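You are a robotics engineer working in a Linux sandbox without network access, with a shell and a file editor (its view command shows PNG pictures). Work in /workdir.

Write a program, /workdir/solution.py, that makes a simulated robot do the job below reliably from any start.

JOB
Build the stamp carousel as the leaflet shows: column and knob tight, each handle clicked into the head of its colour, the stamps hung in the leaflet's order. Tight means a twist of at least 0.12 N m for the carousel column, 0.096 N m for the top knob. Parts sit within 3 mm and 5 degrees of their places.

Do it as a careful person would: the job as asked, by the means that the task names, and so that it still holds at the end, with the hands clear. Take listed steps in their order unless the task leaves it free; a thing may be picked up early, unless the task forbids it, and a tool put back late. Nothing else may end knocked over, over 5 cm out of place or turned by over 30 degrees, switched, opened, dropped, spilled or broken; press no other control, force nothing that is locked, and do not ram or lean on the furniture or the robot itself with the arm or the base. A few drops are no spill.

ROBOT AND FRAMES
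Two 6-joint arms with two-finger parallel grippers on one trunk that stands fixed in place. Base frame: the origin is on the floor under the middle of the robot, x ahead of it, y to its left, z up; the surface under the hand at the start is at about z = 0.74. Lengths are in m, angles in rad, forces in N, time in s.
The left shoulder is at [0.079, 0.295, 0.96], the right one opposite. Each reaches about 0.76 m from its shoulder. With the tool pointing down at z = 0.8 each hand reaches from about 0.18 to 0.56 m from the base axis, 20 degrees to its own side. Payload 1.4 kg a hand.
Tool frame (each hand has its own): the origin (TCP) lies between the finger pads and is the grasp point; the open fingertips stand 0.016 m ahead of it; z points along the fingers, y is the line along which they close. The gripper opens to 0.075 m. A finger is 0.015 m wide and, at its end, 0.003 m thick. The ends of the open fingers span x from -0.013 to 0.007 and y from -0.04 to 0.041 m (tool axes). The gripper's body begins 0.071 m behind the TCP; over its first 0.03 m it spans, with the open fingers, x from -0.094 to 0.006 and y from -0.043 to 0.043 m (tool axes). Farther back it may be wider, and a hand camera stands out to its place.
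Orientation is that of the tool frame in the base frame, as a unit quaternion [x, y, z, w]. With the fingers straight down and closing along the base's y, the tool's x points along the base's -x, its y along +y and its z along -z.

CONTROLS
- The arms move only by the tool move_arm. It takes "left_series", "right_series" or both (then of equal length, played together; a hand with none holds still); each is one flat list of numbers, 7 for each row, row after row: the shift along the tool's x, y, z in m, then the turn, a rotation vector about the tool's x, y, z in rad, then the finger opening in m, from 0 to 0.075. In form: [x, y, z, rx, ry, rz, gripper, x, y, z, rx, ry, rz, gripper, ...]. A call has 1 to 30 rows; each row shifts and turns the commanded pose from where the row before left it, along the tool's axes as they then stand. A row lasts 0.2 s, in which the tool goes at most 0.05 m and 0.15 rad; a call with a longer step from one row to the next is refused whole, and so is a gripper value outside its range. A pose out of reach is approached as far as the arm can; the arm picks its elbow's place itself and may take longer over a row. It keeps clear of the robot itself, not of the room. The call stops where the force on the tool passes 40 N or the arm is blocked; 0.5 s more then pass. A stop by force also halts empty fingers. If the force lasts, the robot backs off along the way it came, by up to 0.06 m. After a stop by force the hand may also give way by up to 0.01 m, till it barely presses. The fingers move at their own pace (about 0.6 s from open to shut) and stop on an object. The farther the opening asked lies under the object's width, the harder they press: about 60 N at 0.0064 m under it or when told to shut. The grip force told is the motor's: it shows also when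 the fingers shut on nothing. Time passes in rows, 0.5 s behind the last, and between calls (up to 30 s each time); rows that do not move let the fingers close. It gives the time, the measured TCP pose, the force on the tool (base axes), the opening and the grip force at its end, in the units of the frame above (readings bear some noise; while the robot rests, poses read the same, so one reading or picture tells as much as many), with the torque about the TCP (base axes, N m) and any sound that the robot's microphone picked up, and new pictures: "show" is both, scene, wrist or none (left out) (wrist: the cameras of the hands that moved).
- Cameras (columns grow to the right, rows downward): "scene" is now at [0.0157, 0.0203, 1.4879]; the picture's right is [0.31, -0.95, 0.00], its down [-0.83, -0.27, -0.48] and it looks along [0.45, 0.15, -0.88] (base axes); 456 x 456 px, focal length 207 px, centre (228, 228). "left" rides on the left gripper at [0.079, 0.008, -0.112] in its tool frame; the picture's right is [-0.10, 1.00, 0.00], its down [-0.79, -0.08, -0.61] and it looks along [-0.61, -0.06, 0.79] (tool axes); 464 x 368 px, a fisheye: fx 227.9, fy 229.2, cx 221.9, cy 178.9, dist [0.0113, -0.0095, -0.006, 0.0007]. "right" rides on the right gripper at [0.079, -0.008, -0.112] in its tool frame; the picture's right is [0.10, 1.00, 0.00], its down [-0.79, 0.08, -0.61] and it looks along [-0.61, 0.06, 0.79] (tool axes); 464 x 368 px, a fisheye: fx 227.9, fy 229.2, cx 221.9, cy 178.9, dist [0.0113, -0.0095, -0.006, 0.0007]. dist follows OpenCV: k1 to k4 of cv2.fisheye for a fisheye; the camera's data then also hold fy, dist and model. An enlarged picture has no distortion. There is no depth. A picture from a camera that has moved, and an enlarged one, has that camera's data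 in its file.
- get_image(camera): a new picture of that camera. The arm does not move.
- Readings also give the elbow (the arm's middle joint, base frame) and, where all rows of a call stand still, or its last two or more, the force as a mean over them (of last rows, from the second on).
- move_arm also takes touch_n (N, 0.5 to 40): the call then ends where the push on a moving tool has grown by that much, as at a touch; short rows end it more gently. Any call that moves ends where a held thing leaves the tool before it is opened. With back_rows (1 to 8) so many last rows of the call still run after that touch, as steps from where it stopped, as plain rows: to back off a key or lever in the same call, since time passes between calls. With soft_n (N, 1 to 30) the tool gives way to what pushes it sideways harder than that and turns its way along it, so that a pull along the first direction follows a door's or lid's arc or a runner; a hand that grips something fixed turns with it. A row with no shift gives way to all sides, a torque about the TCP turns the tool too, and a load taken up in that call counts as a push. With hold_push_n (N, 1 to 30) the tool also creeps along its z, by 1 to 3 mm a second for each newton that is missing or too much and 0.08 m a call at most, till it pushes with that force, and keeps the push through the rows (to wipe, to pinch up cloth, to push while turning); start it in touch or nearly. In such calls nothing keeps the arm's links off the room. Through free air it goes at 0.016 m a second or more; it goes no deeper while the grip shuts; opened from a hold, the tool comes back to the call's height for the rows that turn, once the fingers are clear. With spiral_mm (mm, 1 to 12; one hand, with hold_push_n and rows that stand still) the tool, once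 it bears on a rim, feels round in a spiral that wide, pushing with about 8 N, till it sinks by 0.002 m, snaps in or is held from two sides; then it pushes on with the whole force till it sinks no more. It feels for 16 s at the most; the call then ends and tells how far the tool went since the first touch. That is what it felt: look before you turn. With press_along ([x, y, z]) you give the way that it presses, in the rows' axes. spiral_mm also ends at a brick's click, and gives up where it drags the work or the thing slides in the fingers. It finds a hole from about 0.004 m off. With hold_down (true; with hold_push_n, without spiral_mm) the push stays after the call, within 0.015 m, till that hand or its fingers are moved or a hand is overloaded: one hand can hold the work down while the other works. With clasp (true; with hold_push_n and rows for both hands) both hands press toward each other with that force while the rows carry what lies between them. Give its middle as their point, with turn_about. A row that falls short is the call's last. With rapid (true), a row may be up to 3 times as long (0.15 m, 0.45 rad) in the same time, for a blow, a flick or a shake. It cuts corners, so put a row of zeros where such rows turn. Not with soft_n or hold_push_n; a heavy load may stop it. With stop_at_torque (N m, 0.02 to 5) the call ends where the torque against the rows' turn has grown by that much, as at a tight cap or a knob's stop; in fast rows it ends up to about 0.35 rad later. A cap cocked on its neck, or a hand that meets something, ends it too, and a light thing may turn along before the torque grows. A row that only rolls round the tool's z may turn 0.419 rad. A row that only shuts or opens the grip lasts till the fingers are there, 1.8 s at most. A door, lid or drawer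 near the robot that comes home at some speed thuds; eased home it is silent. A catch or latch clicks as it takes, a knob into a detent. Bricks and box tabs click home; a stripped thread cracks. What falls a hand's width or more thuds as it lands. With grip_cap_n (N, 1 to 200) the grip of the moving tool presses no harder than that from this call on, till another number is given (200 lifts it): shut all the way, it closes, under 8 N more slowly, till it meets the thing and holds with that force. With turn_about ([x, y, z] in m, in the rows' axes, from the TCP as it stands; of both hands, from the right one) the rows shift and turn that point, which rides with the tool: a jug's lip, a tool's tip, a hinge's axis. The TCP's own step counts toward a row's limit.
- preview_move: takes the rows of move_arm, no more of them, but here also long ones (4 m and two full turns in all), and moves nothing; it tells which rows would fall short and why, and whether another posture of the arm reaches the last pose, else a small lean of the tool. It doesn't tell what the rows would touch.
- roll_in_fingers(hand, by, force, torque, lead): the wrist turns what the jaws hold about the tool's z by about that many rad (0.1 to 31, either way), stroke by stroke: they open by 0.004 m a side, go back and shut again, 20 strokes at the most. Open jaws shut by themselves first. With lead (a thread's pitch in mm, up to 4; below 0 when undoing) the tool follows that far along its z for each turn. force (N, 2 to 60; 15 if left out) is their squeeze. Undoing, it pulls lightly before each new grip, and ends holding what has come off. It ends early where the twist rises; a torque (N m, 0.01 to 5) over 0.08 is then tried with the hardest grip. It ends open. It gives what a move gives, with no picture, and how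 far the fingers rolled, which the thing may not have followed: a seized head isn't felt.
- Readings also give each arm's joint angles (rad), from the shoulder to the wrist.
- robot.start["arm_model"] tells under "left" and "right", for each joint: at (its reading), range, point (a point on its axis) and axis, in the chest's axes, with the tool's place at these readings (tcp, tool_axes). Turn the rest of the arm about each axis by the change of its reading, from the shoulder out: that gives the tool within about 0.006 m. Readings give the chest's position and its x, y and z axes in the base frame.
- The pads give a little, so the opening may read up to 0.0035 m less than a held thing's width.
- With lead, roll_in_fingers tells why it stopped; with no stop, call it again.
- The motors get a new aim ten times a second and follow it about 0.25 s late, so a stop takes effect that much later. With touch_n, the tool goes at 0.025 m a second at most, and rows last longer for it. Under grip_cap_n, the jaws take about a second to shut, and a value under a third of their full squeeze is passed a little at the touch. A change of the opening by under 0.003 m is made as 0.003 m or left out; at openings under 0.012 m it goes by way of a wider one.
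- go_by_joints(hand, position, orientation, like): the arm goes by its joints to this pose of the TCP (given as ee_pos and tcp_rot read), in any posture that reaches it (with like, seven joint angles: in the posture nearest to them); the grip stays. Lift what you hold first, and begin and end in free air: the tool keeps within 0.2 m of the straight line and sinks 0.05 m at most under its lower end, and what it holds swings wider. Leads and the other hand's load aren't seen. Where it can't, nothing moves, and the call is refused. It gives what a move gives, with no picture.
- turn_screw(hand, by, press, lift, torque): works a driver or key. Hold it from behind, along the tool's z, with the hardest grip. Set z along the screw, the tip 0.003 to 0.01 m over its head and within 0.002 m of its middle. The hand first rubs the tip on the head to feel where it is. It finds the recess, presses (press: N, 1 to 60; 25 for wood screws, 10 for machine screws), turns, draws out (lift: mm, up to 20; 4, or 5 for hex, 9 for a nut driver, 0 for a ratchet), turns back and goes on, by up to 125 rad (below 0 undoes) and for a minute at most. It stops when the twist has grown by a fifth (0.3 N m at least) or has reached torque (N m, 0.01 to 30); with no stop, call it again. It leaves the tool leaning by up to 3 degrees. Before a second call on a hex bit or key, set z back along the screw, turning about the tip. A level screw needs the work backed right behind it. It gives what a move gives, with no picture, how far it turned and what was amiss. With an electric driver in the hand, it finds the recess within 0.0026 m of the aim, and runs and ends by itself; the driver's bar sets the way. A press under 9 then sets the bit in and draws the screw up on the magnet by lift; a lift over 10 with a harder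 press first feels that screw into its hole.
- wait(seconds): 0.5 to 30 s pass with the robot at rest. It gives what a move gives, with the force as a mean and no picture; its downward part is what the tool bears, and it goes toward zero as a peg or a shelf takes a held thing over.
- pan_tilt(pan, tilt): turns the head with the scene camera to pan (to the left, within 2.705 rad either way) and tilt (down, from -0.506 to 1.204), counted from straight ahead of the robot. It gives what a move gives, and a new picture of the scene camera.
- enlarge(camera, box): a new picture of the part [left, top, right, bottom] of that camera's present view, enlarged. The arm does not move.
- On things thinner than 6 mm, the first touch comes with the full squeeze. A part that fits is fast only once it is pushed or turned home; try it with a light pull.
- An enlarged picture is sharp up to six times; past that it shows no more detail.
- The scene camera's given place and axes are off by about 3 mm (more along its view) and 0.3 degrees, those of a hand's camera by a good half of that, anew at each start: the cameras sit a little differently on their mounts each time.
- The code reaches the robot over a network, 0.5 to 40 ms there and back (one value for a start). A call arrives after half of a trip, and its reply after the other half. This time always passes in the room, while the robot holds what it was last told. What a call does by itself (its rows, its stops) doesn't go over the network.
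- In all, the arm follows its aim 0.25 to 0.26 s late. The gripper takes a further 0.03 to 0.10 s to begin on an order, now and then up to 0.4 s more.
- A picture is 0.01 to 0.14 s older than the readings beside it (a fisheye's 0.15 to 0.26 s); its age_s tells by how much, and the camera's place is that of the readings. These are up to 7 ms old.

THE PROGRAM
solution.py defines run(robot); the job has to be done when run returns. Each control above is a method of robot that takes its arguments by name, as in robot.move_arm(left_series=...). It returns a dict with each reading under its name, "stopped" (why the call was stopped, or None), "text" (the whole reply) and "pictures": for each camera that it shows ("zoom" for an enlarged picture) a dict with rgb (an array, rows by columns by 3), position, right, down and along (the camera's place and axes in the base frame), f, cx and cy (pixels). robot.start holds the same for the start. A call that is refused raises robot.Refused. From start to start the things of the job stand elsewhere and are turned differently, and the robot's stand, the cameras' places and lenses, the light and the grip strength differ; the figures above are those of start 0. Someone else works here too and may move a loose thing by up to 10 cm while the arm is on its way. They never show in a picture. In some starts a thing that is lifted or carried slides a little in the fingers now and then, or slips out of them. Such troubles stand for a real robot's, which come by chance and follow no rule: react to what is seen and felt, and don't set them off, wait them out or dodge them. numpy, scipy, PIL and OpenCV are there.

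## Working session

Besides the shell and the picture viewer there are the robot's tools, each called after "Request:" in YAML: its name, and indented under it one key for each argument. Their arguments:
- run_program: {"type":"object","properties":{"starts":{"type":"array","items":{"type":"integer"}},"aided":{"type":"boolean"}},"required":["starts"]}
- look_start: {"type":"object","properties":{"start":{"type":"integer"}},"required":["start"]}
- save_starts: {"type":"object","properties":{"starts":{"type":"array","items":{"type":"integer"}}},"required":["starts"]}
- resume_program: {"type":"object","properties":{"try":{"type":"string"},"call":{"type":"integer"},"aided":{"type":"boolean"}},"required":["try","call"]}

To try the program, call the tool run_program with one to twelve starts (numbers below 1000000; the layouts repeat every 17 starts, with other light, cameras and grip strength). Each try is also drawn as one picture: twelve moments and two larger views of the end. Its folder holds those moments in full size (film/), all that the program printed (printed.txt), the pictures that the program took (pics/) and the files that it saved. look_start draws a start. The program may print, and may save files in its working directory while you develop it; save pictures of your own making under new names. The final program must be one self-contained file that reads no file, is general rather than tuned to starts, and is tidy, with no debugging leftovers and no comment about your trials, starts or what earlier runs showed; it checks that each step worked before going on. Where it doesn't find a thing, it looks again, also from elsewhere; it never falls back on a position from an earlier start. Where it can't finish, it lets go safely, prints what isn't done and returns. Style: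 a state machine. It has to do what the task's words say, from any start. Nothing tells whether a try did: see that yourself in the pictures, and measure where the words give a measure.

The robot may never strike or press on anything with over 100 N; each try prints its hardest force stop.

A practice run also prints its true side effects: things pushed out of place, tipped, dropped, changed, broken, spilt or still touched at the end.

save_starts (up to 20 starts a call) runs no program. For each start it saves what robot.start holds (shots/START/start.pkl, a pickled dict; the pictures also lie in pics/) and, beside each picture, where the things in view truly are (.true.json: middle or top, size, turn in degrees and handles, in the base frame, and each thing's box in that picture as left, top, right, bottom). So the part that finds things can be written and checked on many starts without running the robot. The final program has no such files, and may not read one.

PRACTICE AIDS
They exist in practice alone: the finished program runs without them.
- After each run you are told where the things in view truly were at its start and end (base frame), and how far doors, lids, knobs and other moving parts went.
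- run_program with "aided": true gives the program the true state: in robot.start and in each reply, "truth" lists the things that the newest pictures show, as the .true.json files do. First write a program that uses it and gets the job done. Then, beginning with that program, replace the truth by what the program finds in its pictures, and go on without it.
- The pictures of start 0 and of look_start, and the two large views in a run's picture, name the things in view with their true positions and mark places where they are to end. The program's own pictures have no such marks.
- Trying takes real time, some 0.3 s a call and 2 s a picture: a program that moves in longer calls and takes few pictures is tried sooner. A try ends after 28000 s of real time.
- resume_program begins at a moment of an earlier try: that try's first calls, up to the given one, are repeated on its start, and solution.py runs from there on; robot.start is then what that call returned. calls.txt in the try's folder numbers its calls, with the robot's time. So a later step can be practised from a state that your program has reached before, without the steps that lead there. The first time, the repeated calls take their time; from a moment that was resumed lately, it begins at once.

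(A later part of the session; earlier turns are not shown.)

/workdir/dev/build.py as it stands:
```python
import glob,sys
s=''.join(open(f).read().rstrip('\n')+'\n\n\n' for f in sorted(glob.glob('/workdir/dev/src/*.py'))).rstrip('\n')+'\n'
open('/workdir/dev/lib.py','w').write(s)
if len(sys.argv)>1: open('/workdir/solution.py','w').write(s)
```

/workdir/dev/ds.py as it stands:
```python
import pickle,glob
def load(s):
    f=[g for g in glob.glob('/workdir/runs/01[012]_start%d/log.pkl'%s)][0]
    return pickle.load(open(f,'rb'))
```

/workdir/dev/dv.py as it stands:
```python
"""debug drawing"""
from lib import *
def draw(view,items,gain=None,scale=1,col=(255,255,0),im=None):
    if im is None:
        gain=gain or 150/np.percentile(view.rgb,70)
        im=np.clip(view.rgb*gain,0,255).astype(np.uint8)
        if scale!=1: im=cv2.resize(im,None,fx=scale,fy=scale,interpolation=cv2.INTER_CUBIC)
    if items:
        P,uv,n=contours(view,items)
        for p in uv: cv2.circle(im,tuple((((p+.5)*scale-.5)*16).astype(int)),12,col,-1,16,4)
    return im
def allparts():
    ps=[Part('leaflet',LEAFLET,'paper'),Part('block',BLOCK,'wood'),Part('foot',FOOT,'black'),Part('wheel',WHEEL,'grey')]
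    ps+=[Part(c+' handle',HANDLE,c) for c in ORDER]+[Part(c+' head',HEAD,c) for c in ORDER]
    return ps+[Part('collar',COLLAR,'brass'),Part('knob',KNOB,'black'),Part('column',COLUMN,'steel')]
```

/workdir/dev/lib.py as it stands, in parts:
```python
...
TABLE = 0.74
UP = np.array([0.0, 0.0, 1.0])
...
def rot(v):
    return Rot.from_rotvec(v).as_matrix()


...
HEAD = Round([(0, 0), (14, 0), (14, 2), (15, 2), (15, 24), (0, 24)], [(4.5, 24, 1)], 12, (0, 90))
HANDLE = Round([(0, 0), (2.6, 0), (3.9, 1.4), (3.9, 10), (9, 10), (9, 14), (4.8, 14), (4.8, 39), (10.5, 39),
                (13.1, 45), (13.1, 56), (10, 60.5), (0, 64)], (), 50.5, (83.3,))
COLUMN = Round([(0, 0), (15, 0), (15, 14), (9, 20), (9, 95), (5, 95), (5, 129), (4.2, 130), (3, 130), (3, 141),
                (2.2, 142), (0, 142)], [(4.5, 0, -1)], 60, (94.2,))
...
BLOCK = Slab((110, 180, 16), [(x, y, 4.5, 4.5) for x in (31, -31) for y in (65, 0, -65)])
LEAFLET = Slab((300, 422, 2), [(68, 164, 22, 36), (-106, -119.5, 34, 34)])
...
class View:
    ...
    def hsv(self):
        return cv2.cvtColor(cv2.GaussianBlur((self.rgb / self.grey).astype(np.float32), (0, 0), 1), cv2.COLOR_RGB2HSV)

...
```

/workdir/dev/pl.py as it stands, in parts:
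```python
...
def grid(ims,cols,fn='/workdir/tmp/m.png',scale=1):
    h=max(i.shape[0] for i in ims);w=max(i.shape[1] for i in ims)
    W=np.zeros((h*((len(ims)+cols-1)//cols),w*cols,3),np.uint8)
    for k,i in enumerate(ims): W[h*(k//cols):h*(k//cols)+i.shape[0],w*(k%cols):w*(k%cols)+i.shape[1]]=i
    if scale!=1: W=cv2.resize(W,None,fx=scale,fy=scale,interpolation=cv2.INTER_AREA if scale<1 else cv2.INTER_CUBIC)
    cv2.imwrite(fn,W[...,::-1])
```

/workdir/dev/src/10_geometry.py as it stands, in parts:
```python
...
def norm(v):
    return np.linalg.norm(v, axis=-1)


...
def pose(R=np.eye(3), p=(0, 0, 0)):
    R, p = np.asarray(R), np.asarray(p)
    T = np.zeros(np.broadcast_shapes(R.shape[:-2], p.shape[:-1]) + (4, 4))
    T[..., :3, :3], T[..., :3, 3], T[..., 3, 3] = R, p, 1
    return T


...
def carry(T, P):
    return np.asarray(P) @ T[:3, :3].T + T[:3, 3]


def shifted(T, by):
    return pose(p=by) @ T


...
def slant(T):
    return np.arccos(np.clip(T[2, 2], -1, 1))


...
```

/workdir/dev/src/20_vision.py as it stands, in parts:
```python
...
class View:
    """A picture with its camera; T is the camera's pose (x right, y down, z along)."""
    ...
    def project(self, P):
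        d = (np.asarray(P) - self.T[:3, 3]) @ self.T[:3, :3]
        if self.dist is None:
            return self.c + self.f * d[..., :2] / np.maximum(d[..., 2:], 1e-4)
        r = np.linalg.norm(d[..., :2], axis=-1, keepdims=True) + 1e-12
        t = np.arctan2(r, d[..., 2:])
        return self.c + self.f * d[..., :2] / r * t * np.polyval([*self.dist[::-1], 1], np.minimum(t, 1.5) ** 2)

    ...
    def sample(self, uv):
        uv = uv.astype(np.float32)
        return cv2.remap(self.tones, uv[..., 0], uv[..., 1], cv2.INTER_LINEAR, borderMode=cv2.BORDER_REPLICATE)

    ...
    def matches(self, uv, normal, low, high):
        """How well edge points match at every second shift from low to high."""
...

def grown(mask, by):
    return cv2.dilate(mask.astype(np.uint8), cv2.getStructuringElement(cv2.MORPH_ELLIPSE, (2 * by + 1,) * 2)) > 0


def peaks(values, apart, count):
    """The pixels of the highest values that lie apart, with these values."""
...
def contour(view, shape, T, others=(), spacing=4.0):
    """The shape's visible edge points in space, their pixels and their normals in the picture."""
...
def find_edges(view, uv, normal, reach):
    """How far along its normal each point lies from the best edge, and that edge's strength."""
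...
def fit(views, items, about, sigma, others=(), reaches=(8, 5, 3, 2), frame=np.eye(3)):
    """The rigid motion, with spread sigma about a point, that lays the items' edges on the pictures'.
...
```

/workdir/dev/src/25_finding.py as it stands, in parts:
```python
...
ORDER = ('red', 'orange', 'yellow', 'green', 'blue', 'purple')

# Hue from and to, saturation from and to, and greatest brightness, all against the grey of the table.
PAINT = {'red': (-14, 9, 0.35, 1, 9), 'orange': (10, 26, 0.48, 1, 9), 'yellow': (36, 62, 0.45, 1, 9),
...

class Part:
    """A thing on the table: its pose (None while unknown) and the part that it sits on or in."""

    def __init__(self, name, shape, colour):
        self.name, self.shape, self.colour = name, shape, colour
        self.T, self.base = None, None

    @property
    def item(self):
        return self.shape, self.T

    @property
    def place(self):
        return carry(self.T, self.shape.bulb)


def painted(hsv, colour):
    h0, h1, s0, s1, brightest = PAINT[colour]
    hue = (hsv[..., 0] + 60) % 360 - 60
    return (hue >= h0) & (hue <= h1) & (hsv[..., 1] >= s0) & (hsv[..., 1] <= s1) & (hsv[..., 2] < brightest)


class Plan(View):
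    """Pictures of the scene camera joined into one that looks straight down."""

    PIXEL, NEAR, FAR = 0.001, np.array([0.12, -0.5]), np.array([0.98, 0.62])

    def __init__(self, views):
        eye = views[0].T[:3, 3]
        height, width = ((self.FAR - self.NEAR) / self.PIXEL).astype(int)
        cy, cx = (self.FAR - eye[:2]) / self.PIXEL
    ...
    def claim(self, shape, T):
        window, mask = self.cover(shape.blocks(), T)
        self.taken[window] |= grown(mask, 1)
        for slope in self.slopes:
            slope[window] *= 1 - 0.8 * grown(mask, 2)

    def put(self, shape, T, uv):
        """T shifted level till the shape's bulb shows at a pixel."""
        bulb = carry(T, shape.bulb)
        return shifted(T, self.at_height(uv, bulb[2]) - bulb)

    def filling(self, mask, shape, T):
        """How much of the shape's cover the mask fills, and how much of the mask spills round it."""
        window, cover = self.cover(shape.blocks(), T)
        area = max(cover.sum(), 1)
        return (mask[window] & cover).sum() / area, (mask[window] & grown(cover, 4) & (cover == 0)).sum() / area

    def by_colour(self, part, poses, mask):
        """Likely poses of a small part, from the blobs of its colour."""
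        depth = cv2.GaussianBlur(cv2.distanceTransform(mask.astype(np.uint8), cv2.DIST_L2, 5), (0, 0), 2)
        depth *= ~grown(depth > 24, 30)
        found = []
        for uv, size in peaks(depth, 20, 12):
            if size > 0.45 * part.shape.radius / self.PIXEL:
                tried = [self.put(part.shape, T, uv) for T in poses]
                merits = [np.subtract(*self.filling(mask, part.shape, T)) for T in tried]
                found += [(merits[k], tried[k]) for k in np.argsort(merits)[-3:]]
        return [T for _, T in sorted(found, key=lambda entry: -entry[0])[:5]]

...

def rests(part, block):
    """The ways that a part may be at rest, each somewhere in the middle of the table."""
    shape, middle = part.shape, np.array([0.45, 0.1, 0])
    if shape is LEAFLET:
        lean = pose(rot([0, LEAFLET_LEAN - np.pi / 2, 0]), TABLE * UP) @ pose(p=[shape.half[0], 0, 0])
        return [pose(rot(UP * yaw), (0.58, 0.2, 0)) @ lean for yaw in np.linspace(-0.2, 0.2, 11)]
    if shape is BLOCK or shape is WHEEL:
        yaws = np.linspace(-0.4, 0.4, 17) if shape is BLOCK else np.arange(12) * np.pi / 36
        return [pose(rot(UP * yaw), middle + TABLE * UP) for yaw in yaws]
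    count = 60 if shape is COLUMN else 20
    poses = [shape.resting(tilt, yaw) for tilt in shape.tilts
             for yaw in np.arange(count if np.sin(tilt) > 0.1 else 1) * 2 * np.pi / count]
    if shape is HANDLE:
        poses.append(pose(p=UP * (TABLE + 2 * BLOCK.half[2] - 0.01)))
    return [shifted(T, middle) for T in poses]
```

View /workdir/tmp/m.png

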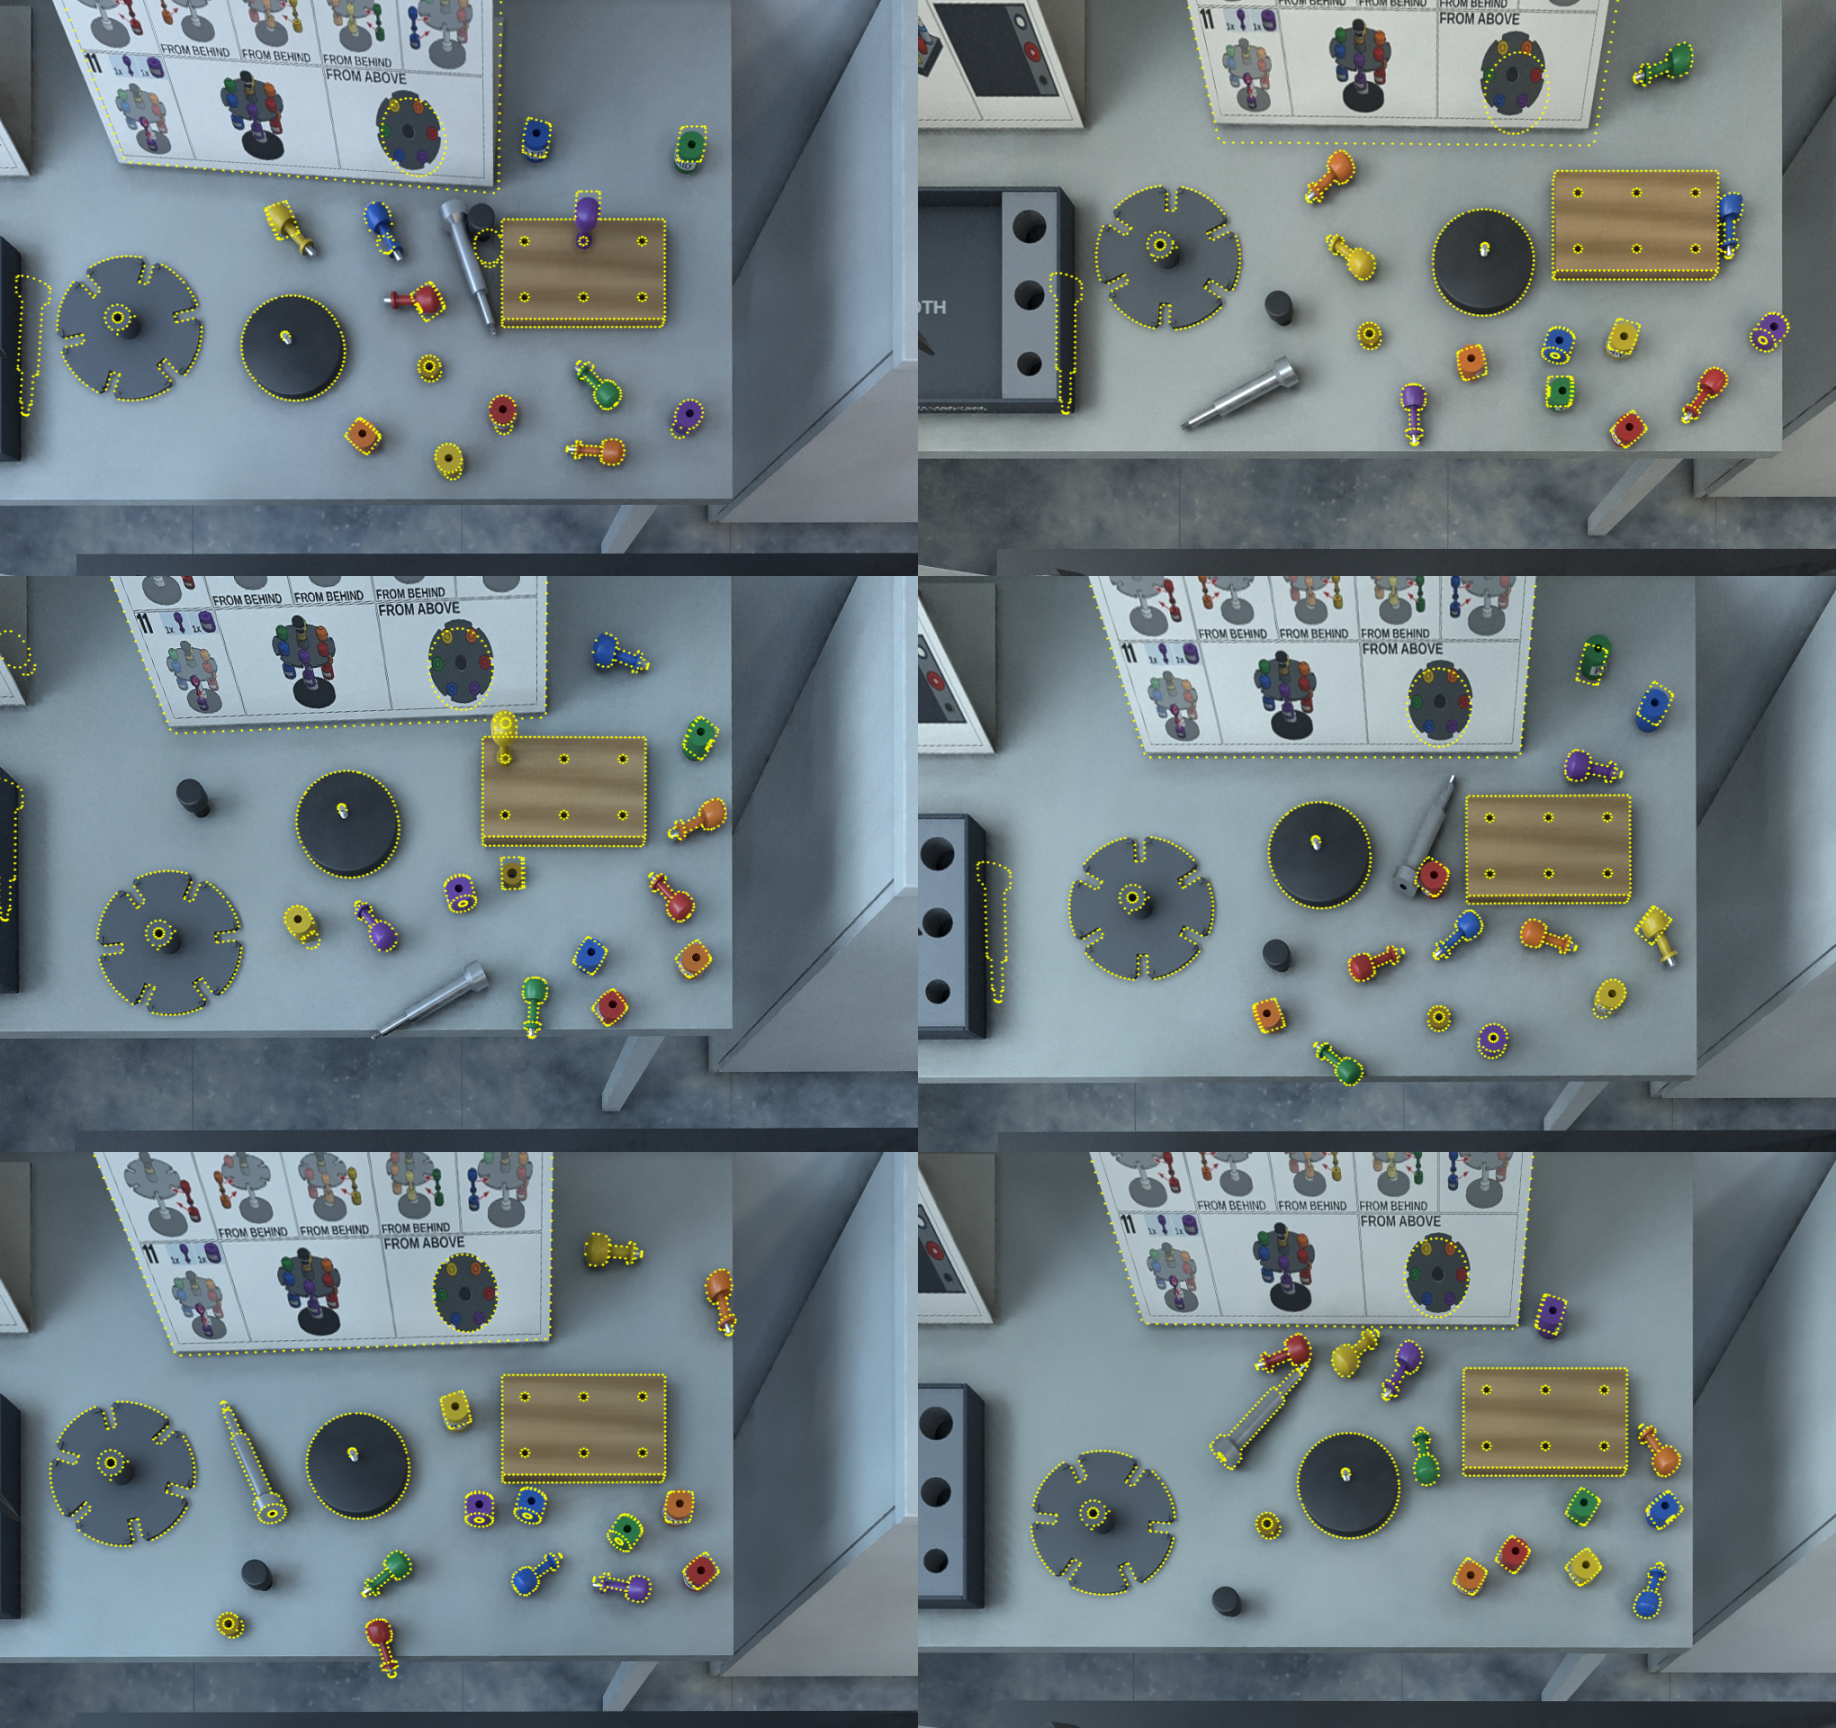

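```bash
cd /workdir/dev; python3 - <<'E'
s=open('src/25_finding.py').read()
i=s.index('    def by_colour'); j=s.index('def rests')
s=s[:i]+'''    def by_colour(self, shape, poses, mask):
        """Likely poses of a small part, from the blobs of its colour."""
        depth = cv2.GaussianBlur(cv2.distanceTransform(mask.astype(np.uint8), cv2.DIST_L2, 5), (0, 0), 2)
        depth *= ~grown(depth > 24, 20)
        found, near = [], np.array([8, 8])
        for uv, size in peaks(depth, 20, 14):
            for T in poses if size > 0.45 * shape.radius / self.PIXEL else ():
                T = self.put(shape, T, uv)
                if self.filling(mask, shape, T)[0] > 0.45:
                    spot, match = peaks(self.matches(*contour(self, shape, T)[1:], -near, near), 1, 1)[0]
                    T = self.put(shape, T, uv - near + 2 * spot)
                    found.append((match + np.subtract(*self.filling(mask, shape, T)) / 2, T))
        return found

    def by_edges(self, shape, poses, mask):
        """Likely poses of a large part, from edges that match its own on all its sides."""
        found = []
        for T in poses:
            _, uv, normal = contour(self, shape, T, spacing=5)
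            at = self.project(carry(T, shape.bulb)).round().astype(int)
            long, wide = np.linalg.svd(uv - uv.mean(0), full_matrices=False)[2]
            side = np.where(np.abs(normal @ long) > 0.6, 0, np.sign((uv - uv.mean(0)) @ wide))
            match = np.prod([self.matches(uv[side == k], normal[side == k], -at, self.size - at).clip(0.01)
                             for k in (-1, 0, 1)], 0) ** (1 / 3)
            found += [(merit, self.put(shape, T, 2 * spot)) for spot, merit in peaks(match, 12, 3)]
        return found

    def find(self, part, poses, others):
        """The pose of one of these kinds that the picture bears out best, and how well (0 to 1)."""
        shape, mask = part.shape, painted(self.hsv, part.colour) & ~self.taken
        small = shape.size < 0.04
        if small and part.colour != 'black':
            mask = ~grown(~grown(mask, 6), 6) & ~self.taken
        found = (self.by_colour if small else self.by_edges)(shape, poses, mask)
        best = None, 0.0
        for _, T in sorted(found, key=lambda entry: -entry[0])[:6]:
            T = fit([self], [(shape, T)], carry(T, shape.bulb), [0.01, 0.01, 1e-5, 1e-4, 1e-4, 0.2], others,
                    (14, 9, 5, 3, 2) if shape is LEAFLET else (4, 3, 2, 2))[0] @ T
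            fill, spill = self.filling(mask, shape, T)
            merit = self.agreement(shape, T, others) * min(1, (fill - small * spill) / 0.8)
            best = max(best, (T, merit), key=lambda entry: entry[1])
        return best


'''+s[j:]
s=s.replace("return [pose(rot(UP * yaw), (0.58, 0.2, 0)) @ lean for yaw in np.linspace(-0.2, 0.2, 11)]","return [pose(rot(UP * yaw), (x, 0.2, 0)) @ lean for yaw in np.linspace(-0.15, 0.15, 7) for x in (0.58, 0.65)]")
s=s.replace("    return [shifted(T, middle) for T in poses]","    return [shifted(T, middle) for T in poses]")
open('src/25_finding.py','w').write(s)
s=open('src/20_vision.py').read()
s=s.replace('''

def grown(''','''
    def agreement(self, shape, T, others=()):
        """The share of the shape's edge points at which the picture has an edge that runs the same way."""
        _, uv, normal = contour(self, shape, T, others, 3.0)
        if not len(uv):
            return 0.0
        offset, strength = find_edges(self, uv, normal, 2)
        at, aside = uv + offset[:, None] * normal, np.c_[normal[:, 1], -normal[:, 0]]
        cross = norm(np.diff(self.sample(np.stack([at - aside, at + aside], 1)), axis=1))[:, 0] / 2
        good = np.clip((strength - 2 * cross) / 0.012, 0, 1) * np.exp(-0.5 * (offset / 1.2) ** 2)
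        return good.sum() / max(len(uv), 12)


def grown(''')
open('src/20_vision.py','w').write(s)
E
python3 build.py; cat > t.py <<'E'
from dv import *; from ds import *; from pl import *
import sys,time,json
ims=[]
TN={'foot':'carousel foot','wheel':'stamp wheel','collar':'brass collar','knob':'top knob','column':'carousel column','head':'stamp head','handle':'stamp handle'}
for s in map(int,sys.argv[1:]):
    L=load(s); t=time.time(); P=Plan([View(p) for p in L if p['tag'] in('wide','map','leaflet')])
    tr=[t for p in L for t in (p['truth'] or [])]
    ps=allparts(); out=[]; tt=[]
    for p in ps:
        t0=time.time();p.T,m=P.find(p,rests(p,None),[q.item for q in ps if q.T is not None]); tt.append(time.time()-t0)
        if p.T is not None: P.claim(*p.item)
        n=TN.get(p.name.split()[-1]);e=''
        if p.T is None: e='?'
        elif n:
            c=carry(p.T,p.shape.middle);d,k=min((norm((c-t['centre'])[:2]),i) for i,t in enumerate(tr) if t['name']==n)
            if d>.009 or abs(np.degrees(slant(p.T))-tr[k]['tilt'])>20: e='!'
        out.append('%2.0f%s'%(100*m,e))
    print('%2d'%s,'%.1fs'%(time.time()-t),' '.join(out))
    pickle.dump([(p.name,p.T) for p in ps],open('/workdir/tmp/map_%d.pkl'%s,'wb'))
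    if any('!' in o or '?' in o for o in out) or len(sys.argv)<6: ims.append(draw(P,[p.item for p in ps if p.T is not None])[180:820,30:1050])
print(np.round(tt,1))
if ims: grid(ims[:4],2,scale=.9)
E
OMP_NUM_THREADS=1 python3 t.py $(seq 0 16)
```

```text
 0 4.8s 73 89 86 85 73! 74 66! 66 38 54! 34! 80 35! 87! 87 28! 85 26! 45
 1 4.7s 78 87 79 83 64 65 81 59 60 67! 84 85 74 84 83 86 89 37! 55
 2 4.5s 56 92 93 85 79 75 71! 40! 67! 49! 81 84 86 80 84 86 86 19! 48!
 3 4.6s 67 67 63 73 62 66 65 41 72 62! 81 88 79 79 78 80 79 28! 49
 4 4.6s 77 87 81 86 49 78 67 61 74! 73! 83 94 86 86 44! 91 80 44! 40!
 5 4.6s 76 85 86 86 62 77 65 60 50! 72! 85 89 85 84 35! 89 91 32! 61
 6 4.6s 67 89 95 89 72 57! 42! 68 60 82! 86 39! 24! 87 89 90 31! 29! 51!
 7 4.8s 70 96 94 87 78 67 46 60 69 78! 83 87 86 85 87 91 93 36! 61
 8 4.8s 74 95 91 84 52! 72 53! 74 65 70! 31! 88 31! 88 82 36! 88 29! 62
 9 4.8s 73 82 72 79 69 68 66 62 66! 43! 79 80 89 83 84 84 82 31! 58
10 4.5s 68 96 91 89 64 65 75 67 80 70! 82 77 88 87 92 87 87 24! 60
11 4.5s 66 84 75 80 64 70 80 73! 77! 64! 83 68 91 36! 44! 38! 80 31! 51!
12 4.7s 79 86 79 85 59 71! 77 75 75 65! 84 29! 83 81 81 88 79 31! 71
13 5.7s 66 96 94 87 80 46 61 69 79 67! 90 85! 88 81 89 87 89 29! 51
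14 5.7s 64 80 72 78 73 72 69 74 63! 61! 86 90 94 87 28! 90 90 38! 52
15 5.6s 76 92 76 78 68 64 68 58 55! 79! 85 87 90 80 30! 84 88 34! 55!
16 5.6s 77 88 81 81 65 63 42! 64 72! 65! 86 80 41! 83! 34! 82 81 34! 60
[1.1 0.5 0.1 0.6 0.2 0.2 0.2 0.2 0.2 0.2 0.1 0.1 0.1 0.1 0.1 0.1 0.  0.1
 1.1]
```

View /workdir/tmp/m.png

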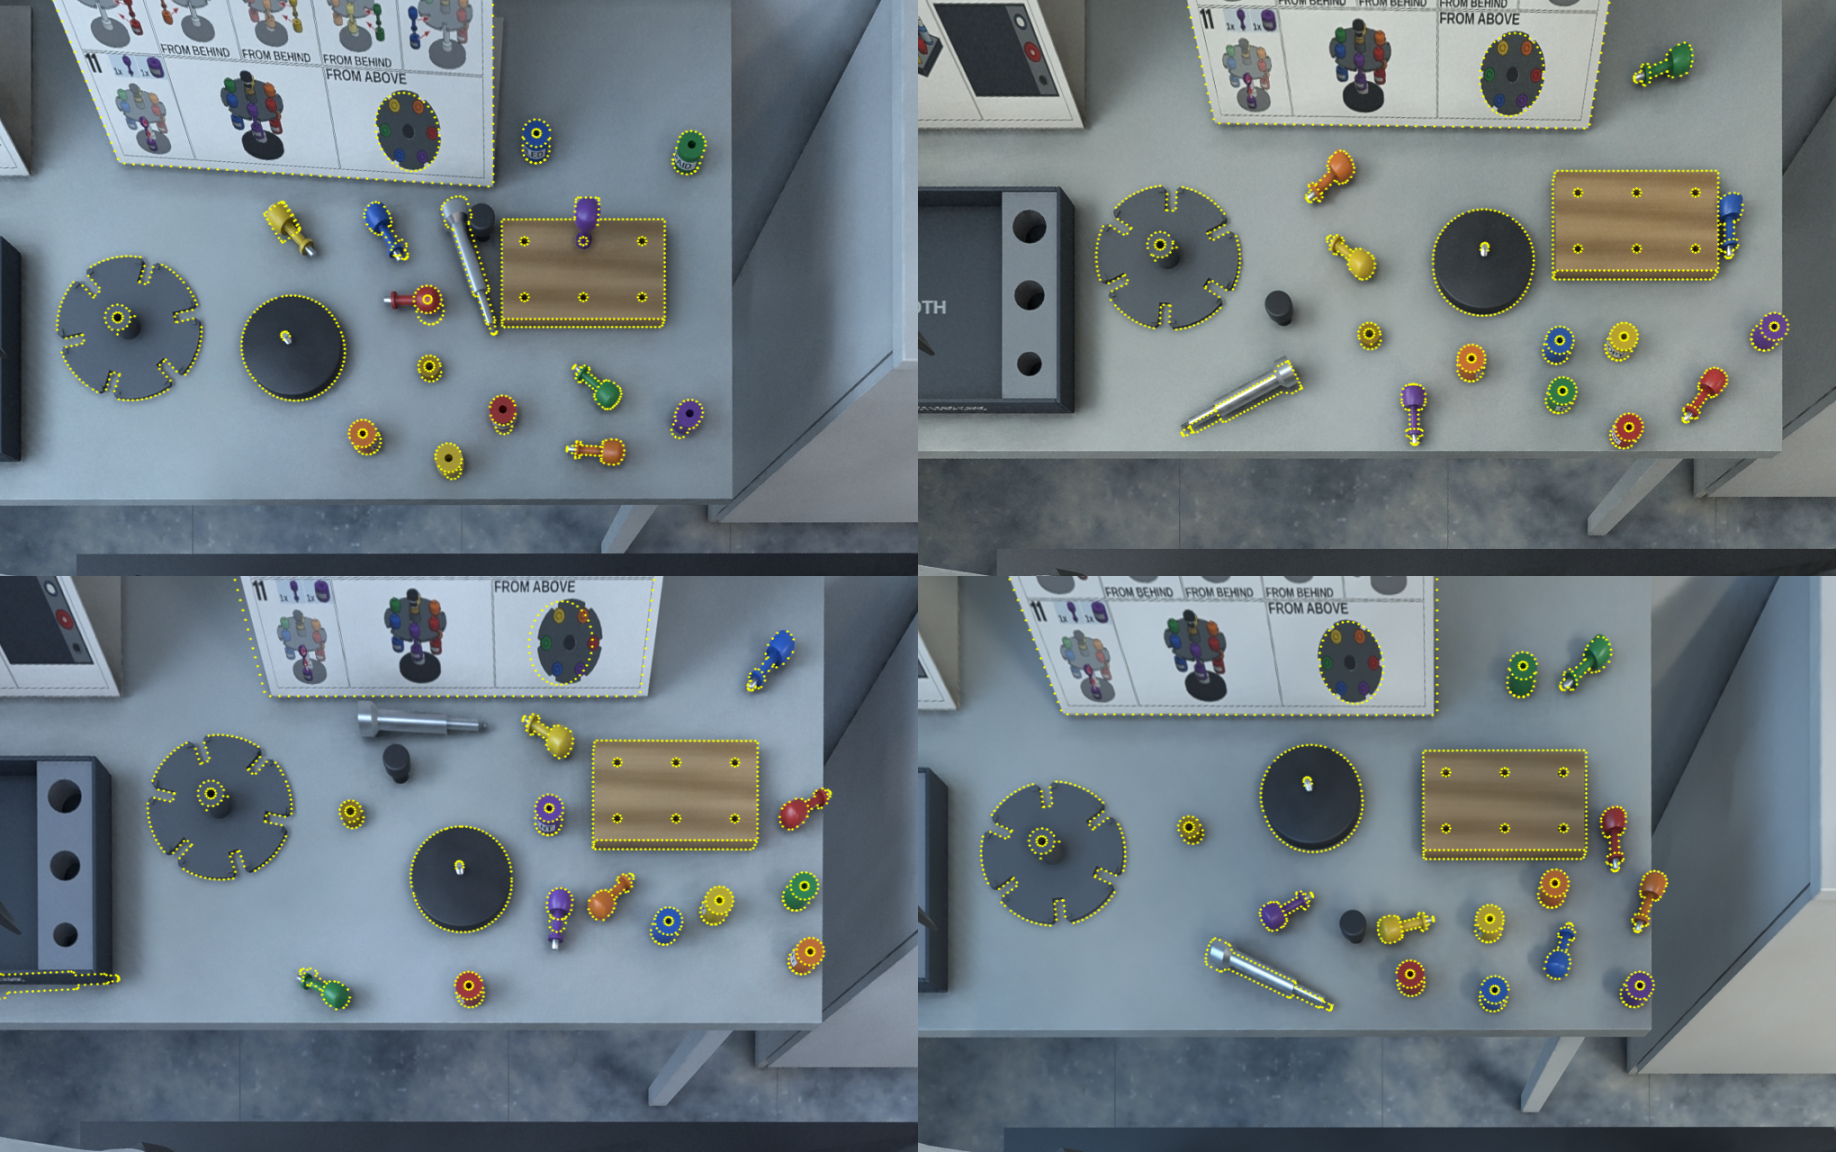

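```bash
cd /workdir/dev; python3 -c "
from ds import *
L=load(0)
print([(p['tag'],len(p['truth'] or [])) for p in L])
print(sorted(set((t['name'],tuple(t['centre'])) for p in L for t in p['truth'] or [])))"
```

```text
[('wide', 16), ('map', 16), ('map', 16), ('map', 16), ('map', 16), ('map', 16), ('map', 16), ('map', 16), ('map', 16), ('leaflet', 16), ('cal', 16), ('cal', 16), ('cal', 16), ('cal', 16), ('cal', 16), ('cal', 16), ('cal', 16), ('cal', 16), ('cal', 16), ('cal', 16), ('cal', 16), ('cal', 16), ('cal', 16), ('cal', 16), ('cal', 16), ('cal', 16)]
[('brass collar', (0.395, 0.112, 0.745)), ('carousel column', (0.5, 0.063, 0.751)), ('carousel foot', (0.418, 0.264, 0.757)), ('stamp handle', (0.3, -0.073, 0.752)), ('stamp handle', (0.374, -0.074, 0.752)), ('stamp handle', (0.468, 0.13, 0.752)), ('stamp handle', (0.542, 0.159, 0.752)), ('stamp handle', (0.544, 0.262, 0.752)), ('stamp head', (0.288, 0.089, 0.752)), ('stamp head', (0.315, 0.183, 0.752)), ('stamp head', (0.336, -0.175, 0.752)), ('stamp head', (0.341, 0.029, 0.752)), ('stamp head', (0.631, -0.178, 0.752)), ('stamp head', (0.644, -0.008, 0.752)), ('stamp wheel', (0.442, 0.45, 0.752)), ('top knob', (0.551, 0.052, 0.754))]
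```

```bash
cd /workdir/dev; python3 - <<'E'
s=open('src/25_finding.py').read()
s=s.replace('''        depth = cv2.GaussianBlur(cv2.distanceTransform(mask.astype(np.uint8), cv2.DIST_L2, 5), (0, 0), 2)
        depth *= ~grown(depth > 24, 20)
        found, near = [], np.array([8, 8])
        for uv, size in peaks(depth, 20, 14):
''','''        _, labels, stats, _ = cv2.connectedComponentsWithStats(grown(~grown(~mask, 5), 5).astype(np.uint8))
        blobs = (labels > 0) & (stats[:, cv2.CC_STAT_AREA] < 5000)[labels]
        depth = cv2.GaussianBlur(cv2.distanceTransform(blobs.astype(np.uint8), cv2.DIST_L2, 5), (0, 0), 2)
        found, near = [], np.array([8, 8])
        for uv, size in peaks(depth, 20, 20):
''')
s=s.replace('''        found = []
        for T in poses:
            _, uv''','''        found, share = [], cv2.blur(mask.astype(np.float32), (31, 31))[::2, ::2] ** 2
        for T in poses:
            _, uv''')
s=s.replace('''-at, self.size - at).clip(0.01)
                             for k in (-1, 0, 1)], 0) ** (1 / 3)''','''-at, self.size - 1 - at).clip(0.01)
                             for k in (-1, 0, 1)], 0) ** (1 / 3) * share''')
s=s.replace("(4, 3, 2, 2)","(5, 4, 3, 2, 2)").replace("[:6]:","[:8]:")
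s=s.replace('''    def find(self, part, poses, others):
        """The pose of one of these kinds that the picture bears out best, and how well (0 to 1)."""''','''    def find(self, part, others, likely=()):
        """The pose at rest, or near a likely one, that the picture bears out best, and how well (0 to 1)."""''')
s=s.replace("(shape, poses, mask)\n        best","(shape, rests(shape), mask)\n        found += [(1.5, T) for T in likely if self.filling(mask, shape, T)[0] > 0.45]\n        best")
s=s.replace("def rests(part, block):","def rests(shape):").replace("shape, middle = part.shape, np.array([0.45, 0.1, 0])","middle = np.array([0.45, 0.1, 0])")
s=s.replace('''    if shape is HANDLE:
        poses.append(pose(p=UP * (TABLE + 2 * BLOCK.half[2] - 0.01)))
''','').replace("60 if shape is COLUMN else 20","72 if shape is COLUMN else 30")
i=s.index('# Hue from');j=s.index('class Part')
s=s[:i]+'''# The ranges of hue, saturation and brightness, all against the grey of the table.
PAINT = {'red': (-14, 9, 0.35, 1, 0, 9), 'orange': (10, 26, 0.48, 1, 0, 9), 'yellow': (36, 62, 0.45, 1, 0, 9),
         'green': (105, 165, 0.28, 1, 0, 9), 'blue': (205, 230, 0.42, 1, 0, 9), 'purple': (240, 290, 0.26, 1, 0, 9),
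         'brass': (33, 56, 0.4, 1, 0, 9), 'wood': (23, 38, 0.22, 0.53, 0, 9), 'black': (-60, 300, 0, 0.35, 0, 0.56),
         'grey': (-60, 300, 0, 0.35, 0, 0.9), 'steel': (-60, 300, 0, 0.3, 0.5, 9), 'paper': (-60, 300, 0, 1, 0, 9)}


'''+s[j:]
i=s.index('    h0, h1');j=s.index('class Plan')
s=s[:i]+'''    h0, h1, s0, s1, v0, v1 = PAINT[colour]
    hue, saturation, value = (hsv[..., 0] + 60) % 360 - 60, hsv[..., 1], hsv[..., 2]
    return (h0 <= hue) & (hue <= h1) & (s0 <= saturation) & (saturation <= s1) & (v0 <= value) & (value <= v1)


'''+s[j:]
open('src/25_finding.py','w').write(s)
s=open('dv.py').read()
s=s.replace("ps+=[Part(c+' handle',HANDLE,c) for c in ORDER]+[Part(c+' head',HEAD,c) for c in ORDER]","ps+=[Part(c+' head',HEAD,c) for c in ORDER]+[Part(c+' handle',HANDLE,c) for c in ORDER]")
open('dv.py','w').write(s)
s=open('t.py').read()
s=s.replace("P.find(p,rests(p,None),[q.item for q in ps if q.T is not None])","P.find(p,[q.item for q in ps if q.T is not None],[ps[1].T@pose(p=(x,y,.006)) for x,y,_,_ in BLOCK.marks] if p.shape is HANDLE else [])")
s=s.replace("        elif n:","        elif n and p.name!='purple handle':")
open('t.py','w').write(s)
E
python3 build.py; OMP_NUM_THREADS=1 python3 t.py $(seq 0 16)
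```

```text
 0 5.2s 73 89 86 85 78 79 93 87 87 88 70 73 67 71 46  0? 85 62 47!
 1 5.3s 78 87 79 83 84 85 74 84 83 86 64 67 80 60 60 67 90 83 78
 2 5.4s 67 92 93 85 80 84 86 80 83 86 83 75 70! 67 68! 70 86 85! 51
 3 5.6s 67 67 63 73 81 87 79 79 78 80 67 67 65 63 71 63 79 76 54
 4 6.6s 77 86 81 86 83 94 86 86 82 91 65 77 67 63 72 68 80 82 71
 5 6.5s 76 85 86 86 85 89 85 83 85 89 62 77 67 62 66 72 91 86 61
 6 6.4s 67 89 95 89 86 82 91 87 89 90 72 71 45 67 67 81 93 89 63
 7 6.4s 70 96 94 87 83 88 85 85 87 90 79 70 67 61 66 79 93 84 58
 8 5.9s 74 95 91 84 88 89 83 88 82 87 72 73 67 74 65 66 88 83 48
 9 5.6s 73 82 72 79 79 81 88 83 84 84 66 69 66 64 65! 63 80 77 47!
10 5.3s 68 96 91 89 82 77 88 88 92 87 64 66 77 66 80 70 88 82 60
11 5.3s 66 83 75 80 83 68 91 83 81 86 67 71 80 66 73 56 80 77 74
12 5.4s 79 86 79 85 83 75 84 81 81 88 59 69 74 75 75 65 80 86 71
13 5.6s 66 96 94 87 90 84! 88 81 88 88 80 66 62 69 80 67 89 94 46
14 5.5s 64 78 72 78 86 90 94 86 85 91 72 73 69 72 64 61 90 88 52
15 5.5s 76 92 76 78 85 87 89 80 75 84 69 63 68 61 71 79 88 88 54
16 5.5s 77 85 81 81 86 80 82 83 79 82 64 67 67 64 64 65 81 79 59
[1.  0.5 0.1 0.5 0.1 0.2 0.2 0.1 0.1 0.2 0.2 0.2 0.2 0.2 0.2 0.2 0.  0.1
 1.1]
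```

```bash
cd /workdir/dev; cat > t2.py <<'E'
from dv import *; from ds import *; from pl import *
import sys
TN={'foot':'carousel foot','wheel':'stamp wheel','collar':'brass collar','knob':'top knob','column':'carousel column','head':'stamp head','handle':'stamp handle'}
ims=[]
for s,name in ((0,'column'),(0,'purple handle'),(2,'yellow handle'),(2,'blue handle'),(2,'knob'),(9,'blue handle'),(9,'column'),(13,'orange head'),(6,'yellow handle'),(0,'blue handle'),(13,'column'),(8,'column')):
    L=load(s); P=Plan([View(p) for p in L if p['tag'] in('wide','map','leaflet')]); M=dict(pickle.load(open('/workdir/tmp/map_%d.pkl'%s,'rb')))
    ps=allparts()
    for p in ps: p.T=M[p.name]
    p=[p for p in ps if p.name==name][0]
    c=carry(p.T,p.shape.middle) if p.T is not None else np.array([.56,-.08,.78])
    if p.T is not None:
        t=min((t for t in L[0]['truth'] if t['name']==TN[name.split()[-1]]),key=lambda t:norm(c-t['centre']));print(s,name,np.round((c-t['centre'])*1000,1))
    u,v=P.project(c).astype(int)
    im=draw(P,[q.item for q in ps if q.T is not None],scale=2.5)
    ims.append(im[int((v-85)*2.5):int((v+85)*2.5),int((u-85)*2.5):int((u+85)*2.5)])
grid(ims,4)
E
python3 t2.py
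```

```text
0 column [ 1.652e+02  5.343e+02 -2.000e-01]
2 yellow handle [ 9.4  0.1 -0.5]
2 blue handle [10.7 -1.9 -0.5]
2 knob [ 9.7  0.2 -0. ]
9 blue handle [-9.3  0.6 -0.5]
9 column [-7.8  4.5 -0.2]
13 orange head [ 3.8 -2.3  3. ]
6 yellow handle [2.5 4.2 0. ]
0 blue handle [-1.   3.9 -0.5]
13 column [ 2.9 -3.4  1.8]
8 column [-1.   2.7 -0.2]
```

View /workdir/tmp/m.png

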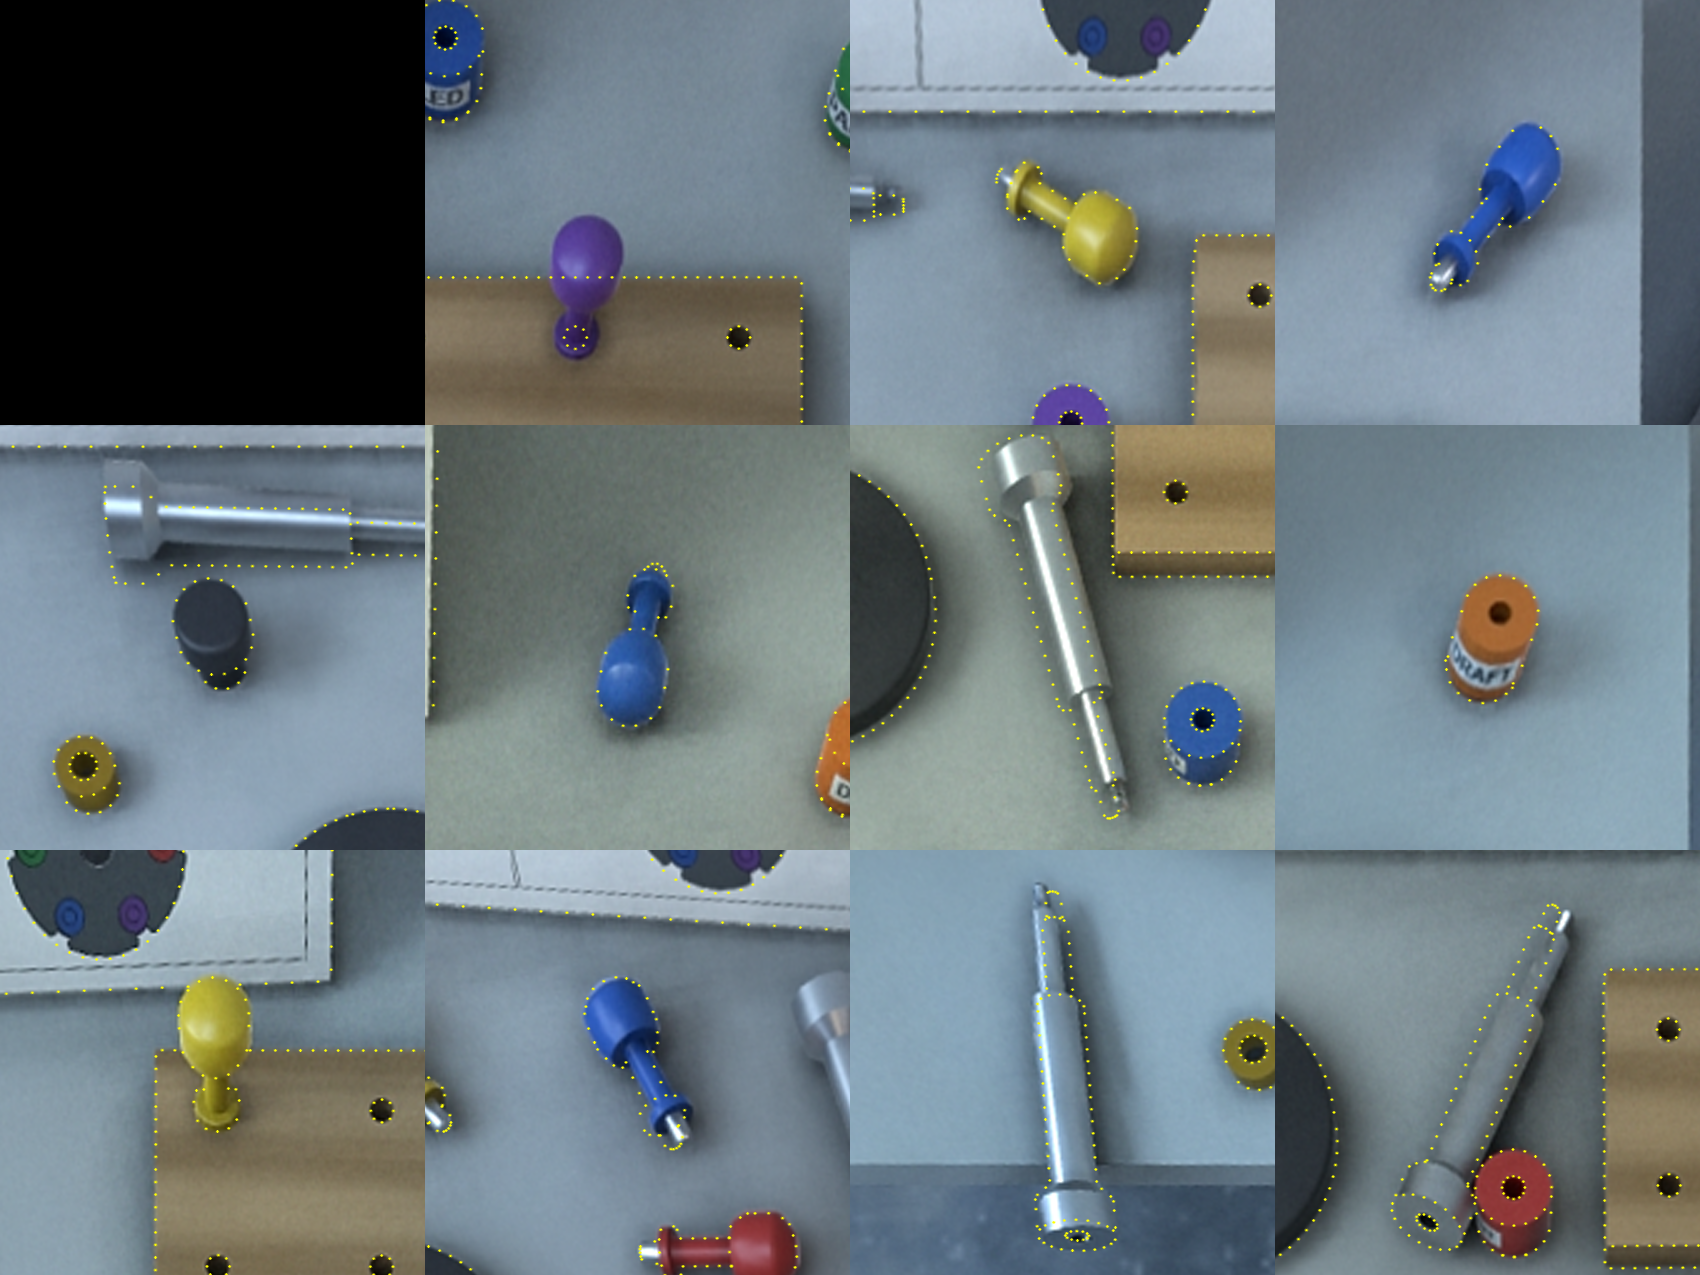

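```bash
cd /workdir/dev; cat > t2.py <<'E'
from dv import *; from ds import *; from pl import *
import sys
ims=[]
for s in (0,2,9,8,13,14):
    L=load(s); P=Plan([View(p) for p in L if p['tag'] in('wide','map','leaflet')])
    c=[t['centre'] for t in L[0]['truth'] if 'column' in t['name']][0]
    u,v=P.project(c).astype(int);W=np.s_[v-90:v+90,u-90:u+90]
    t=P.tones[W]
    gx, gy = cv2.Sobel(t, -1, 1, 0) / 8, cv2.Sobel(t, -1, 0, 1) / 8
    size=np.sqrt((gx*gx+gy*gy).sum(2))
    fine=np.maximum(size-cv2.morphologyEx(size,cv2.MORPH_OPEN,np.ones((5,5),np.uint8)),0)
    fine2=np.maximum(size-cv2.GaussianBlur(size,(0,0),1.5),0)
    g=lambda x:np.dstack([np.clip(x*255,0,255).astype(np.uint8)]*3)
    ims.append(np.vstack([draw(P,[])[W],g(size/(size+.03)),g(fine/(fine+.01)),g(fine2/(fine2+.004))]))
grid(ims,6,scale=1.7)
E
python3 t2.py
```

```text
(no output)
```

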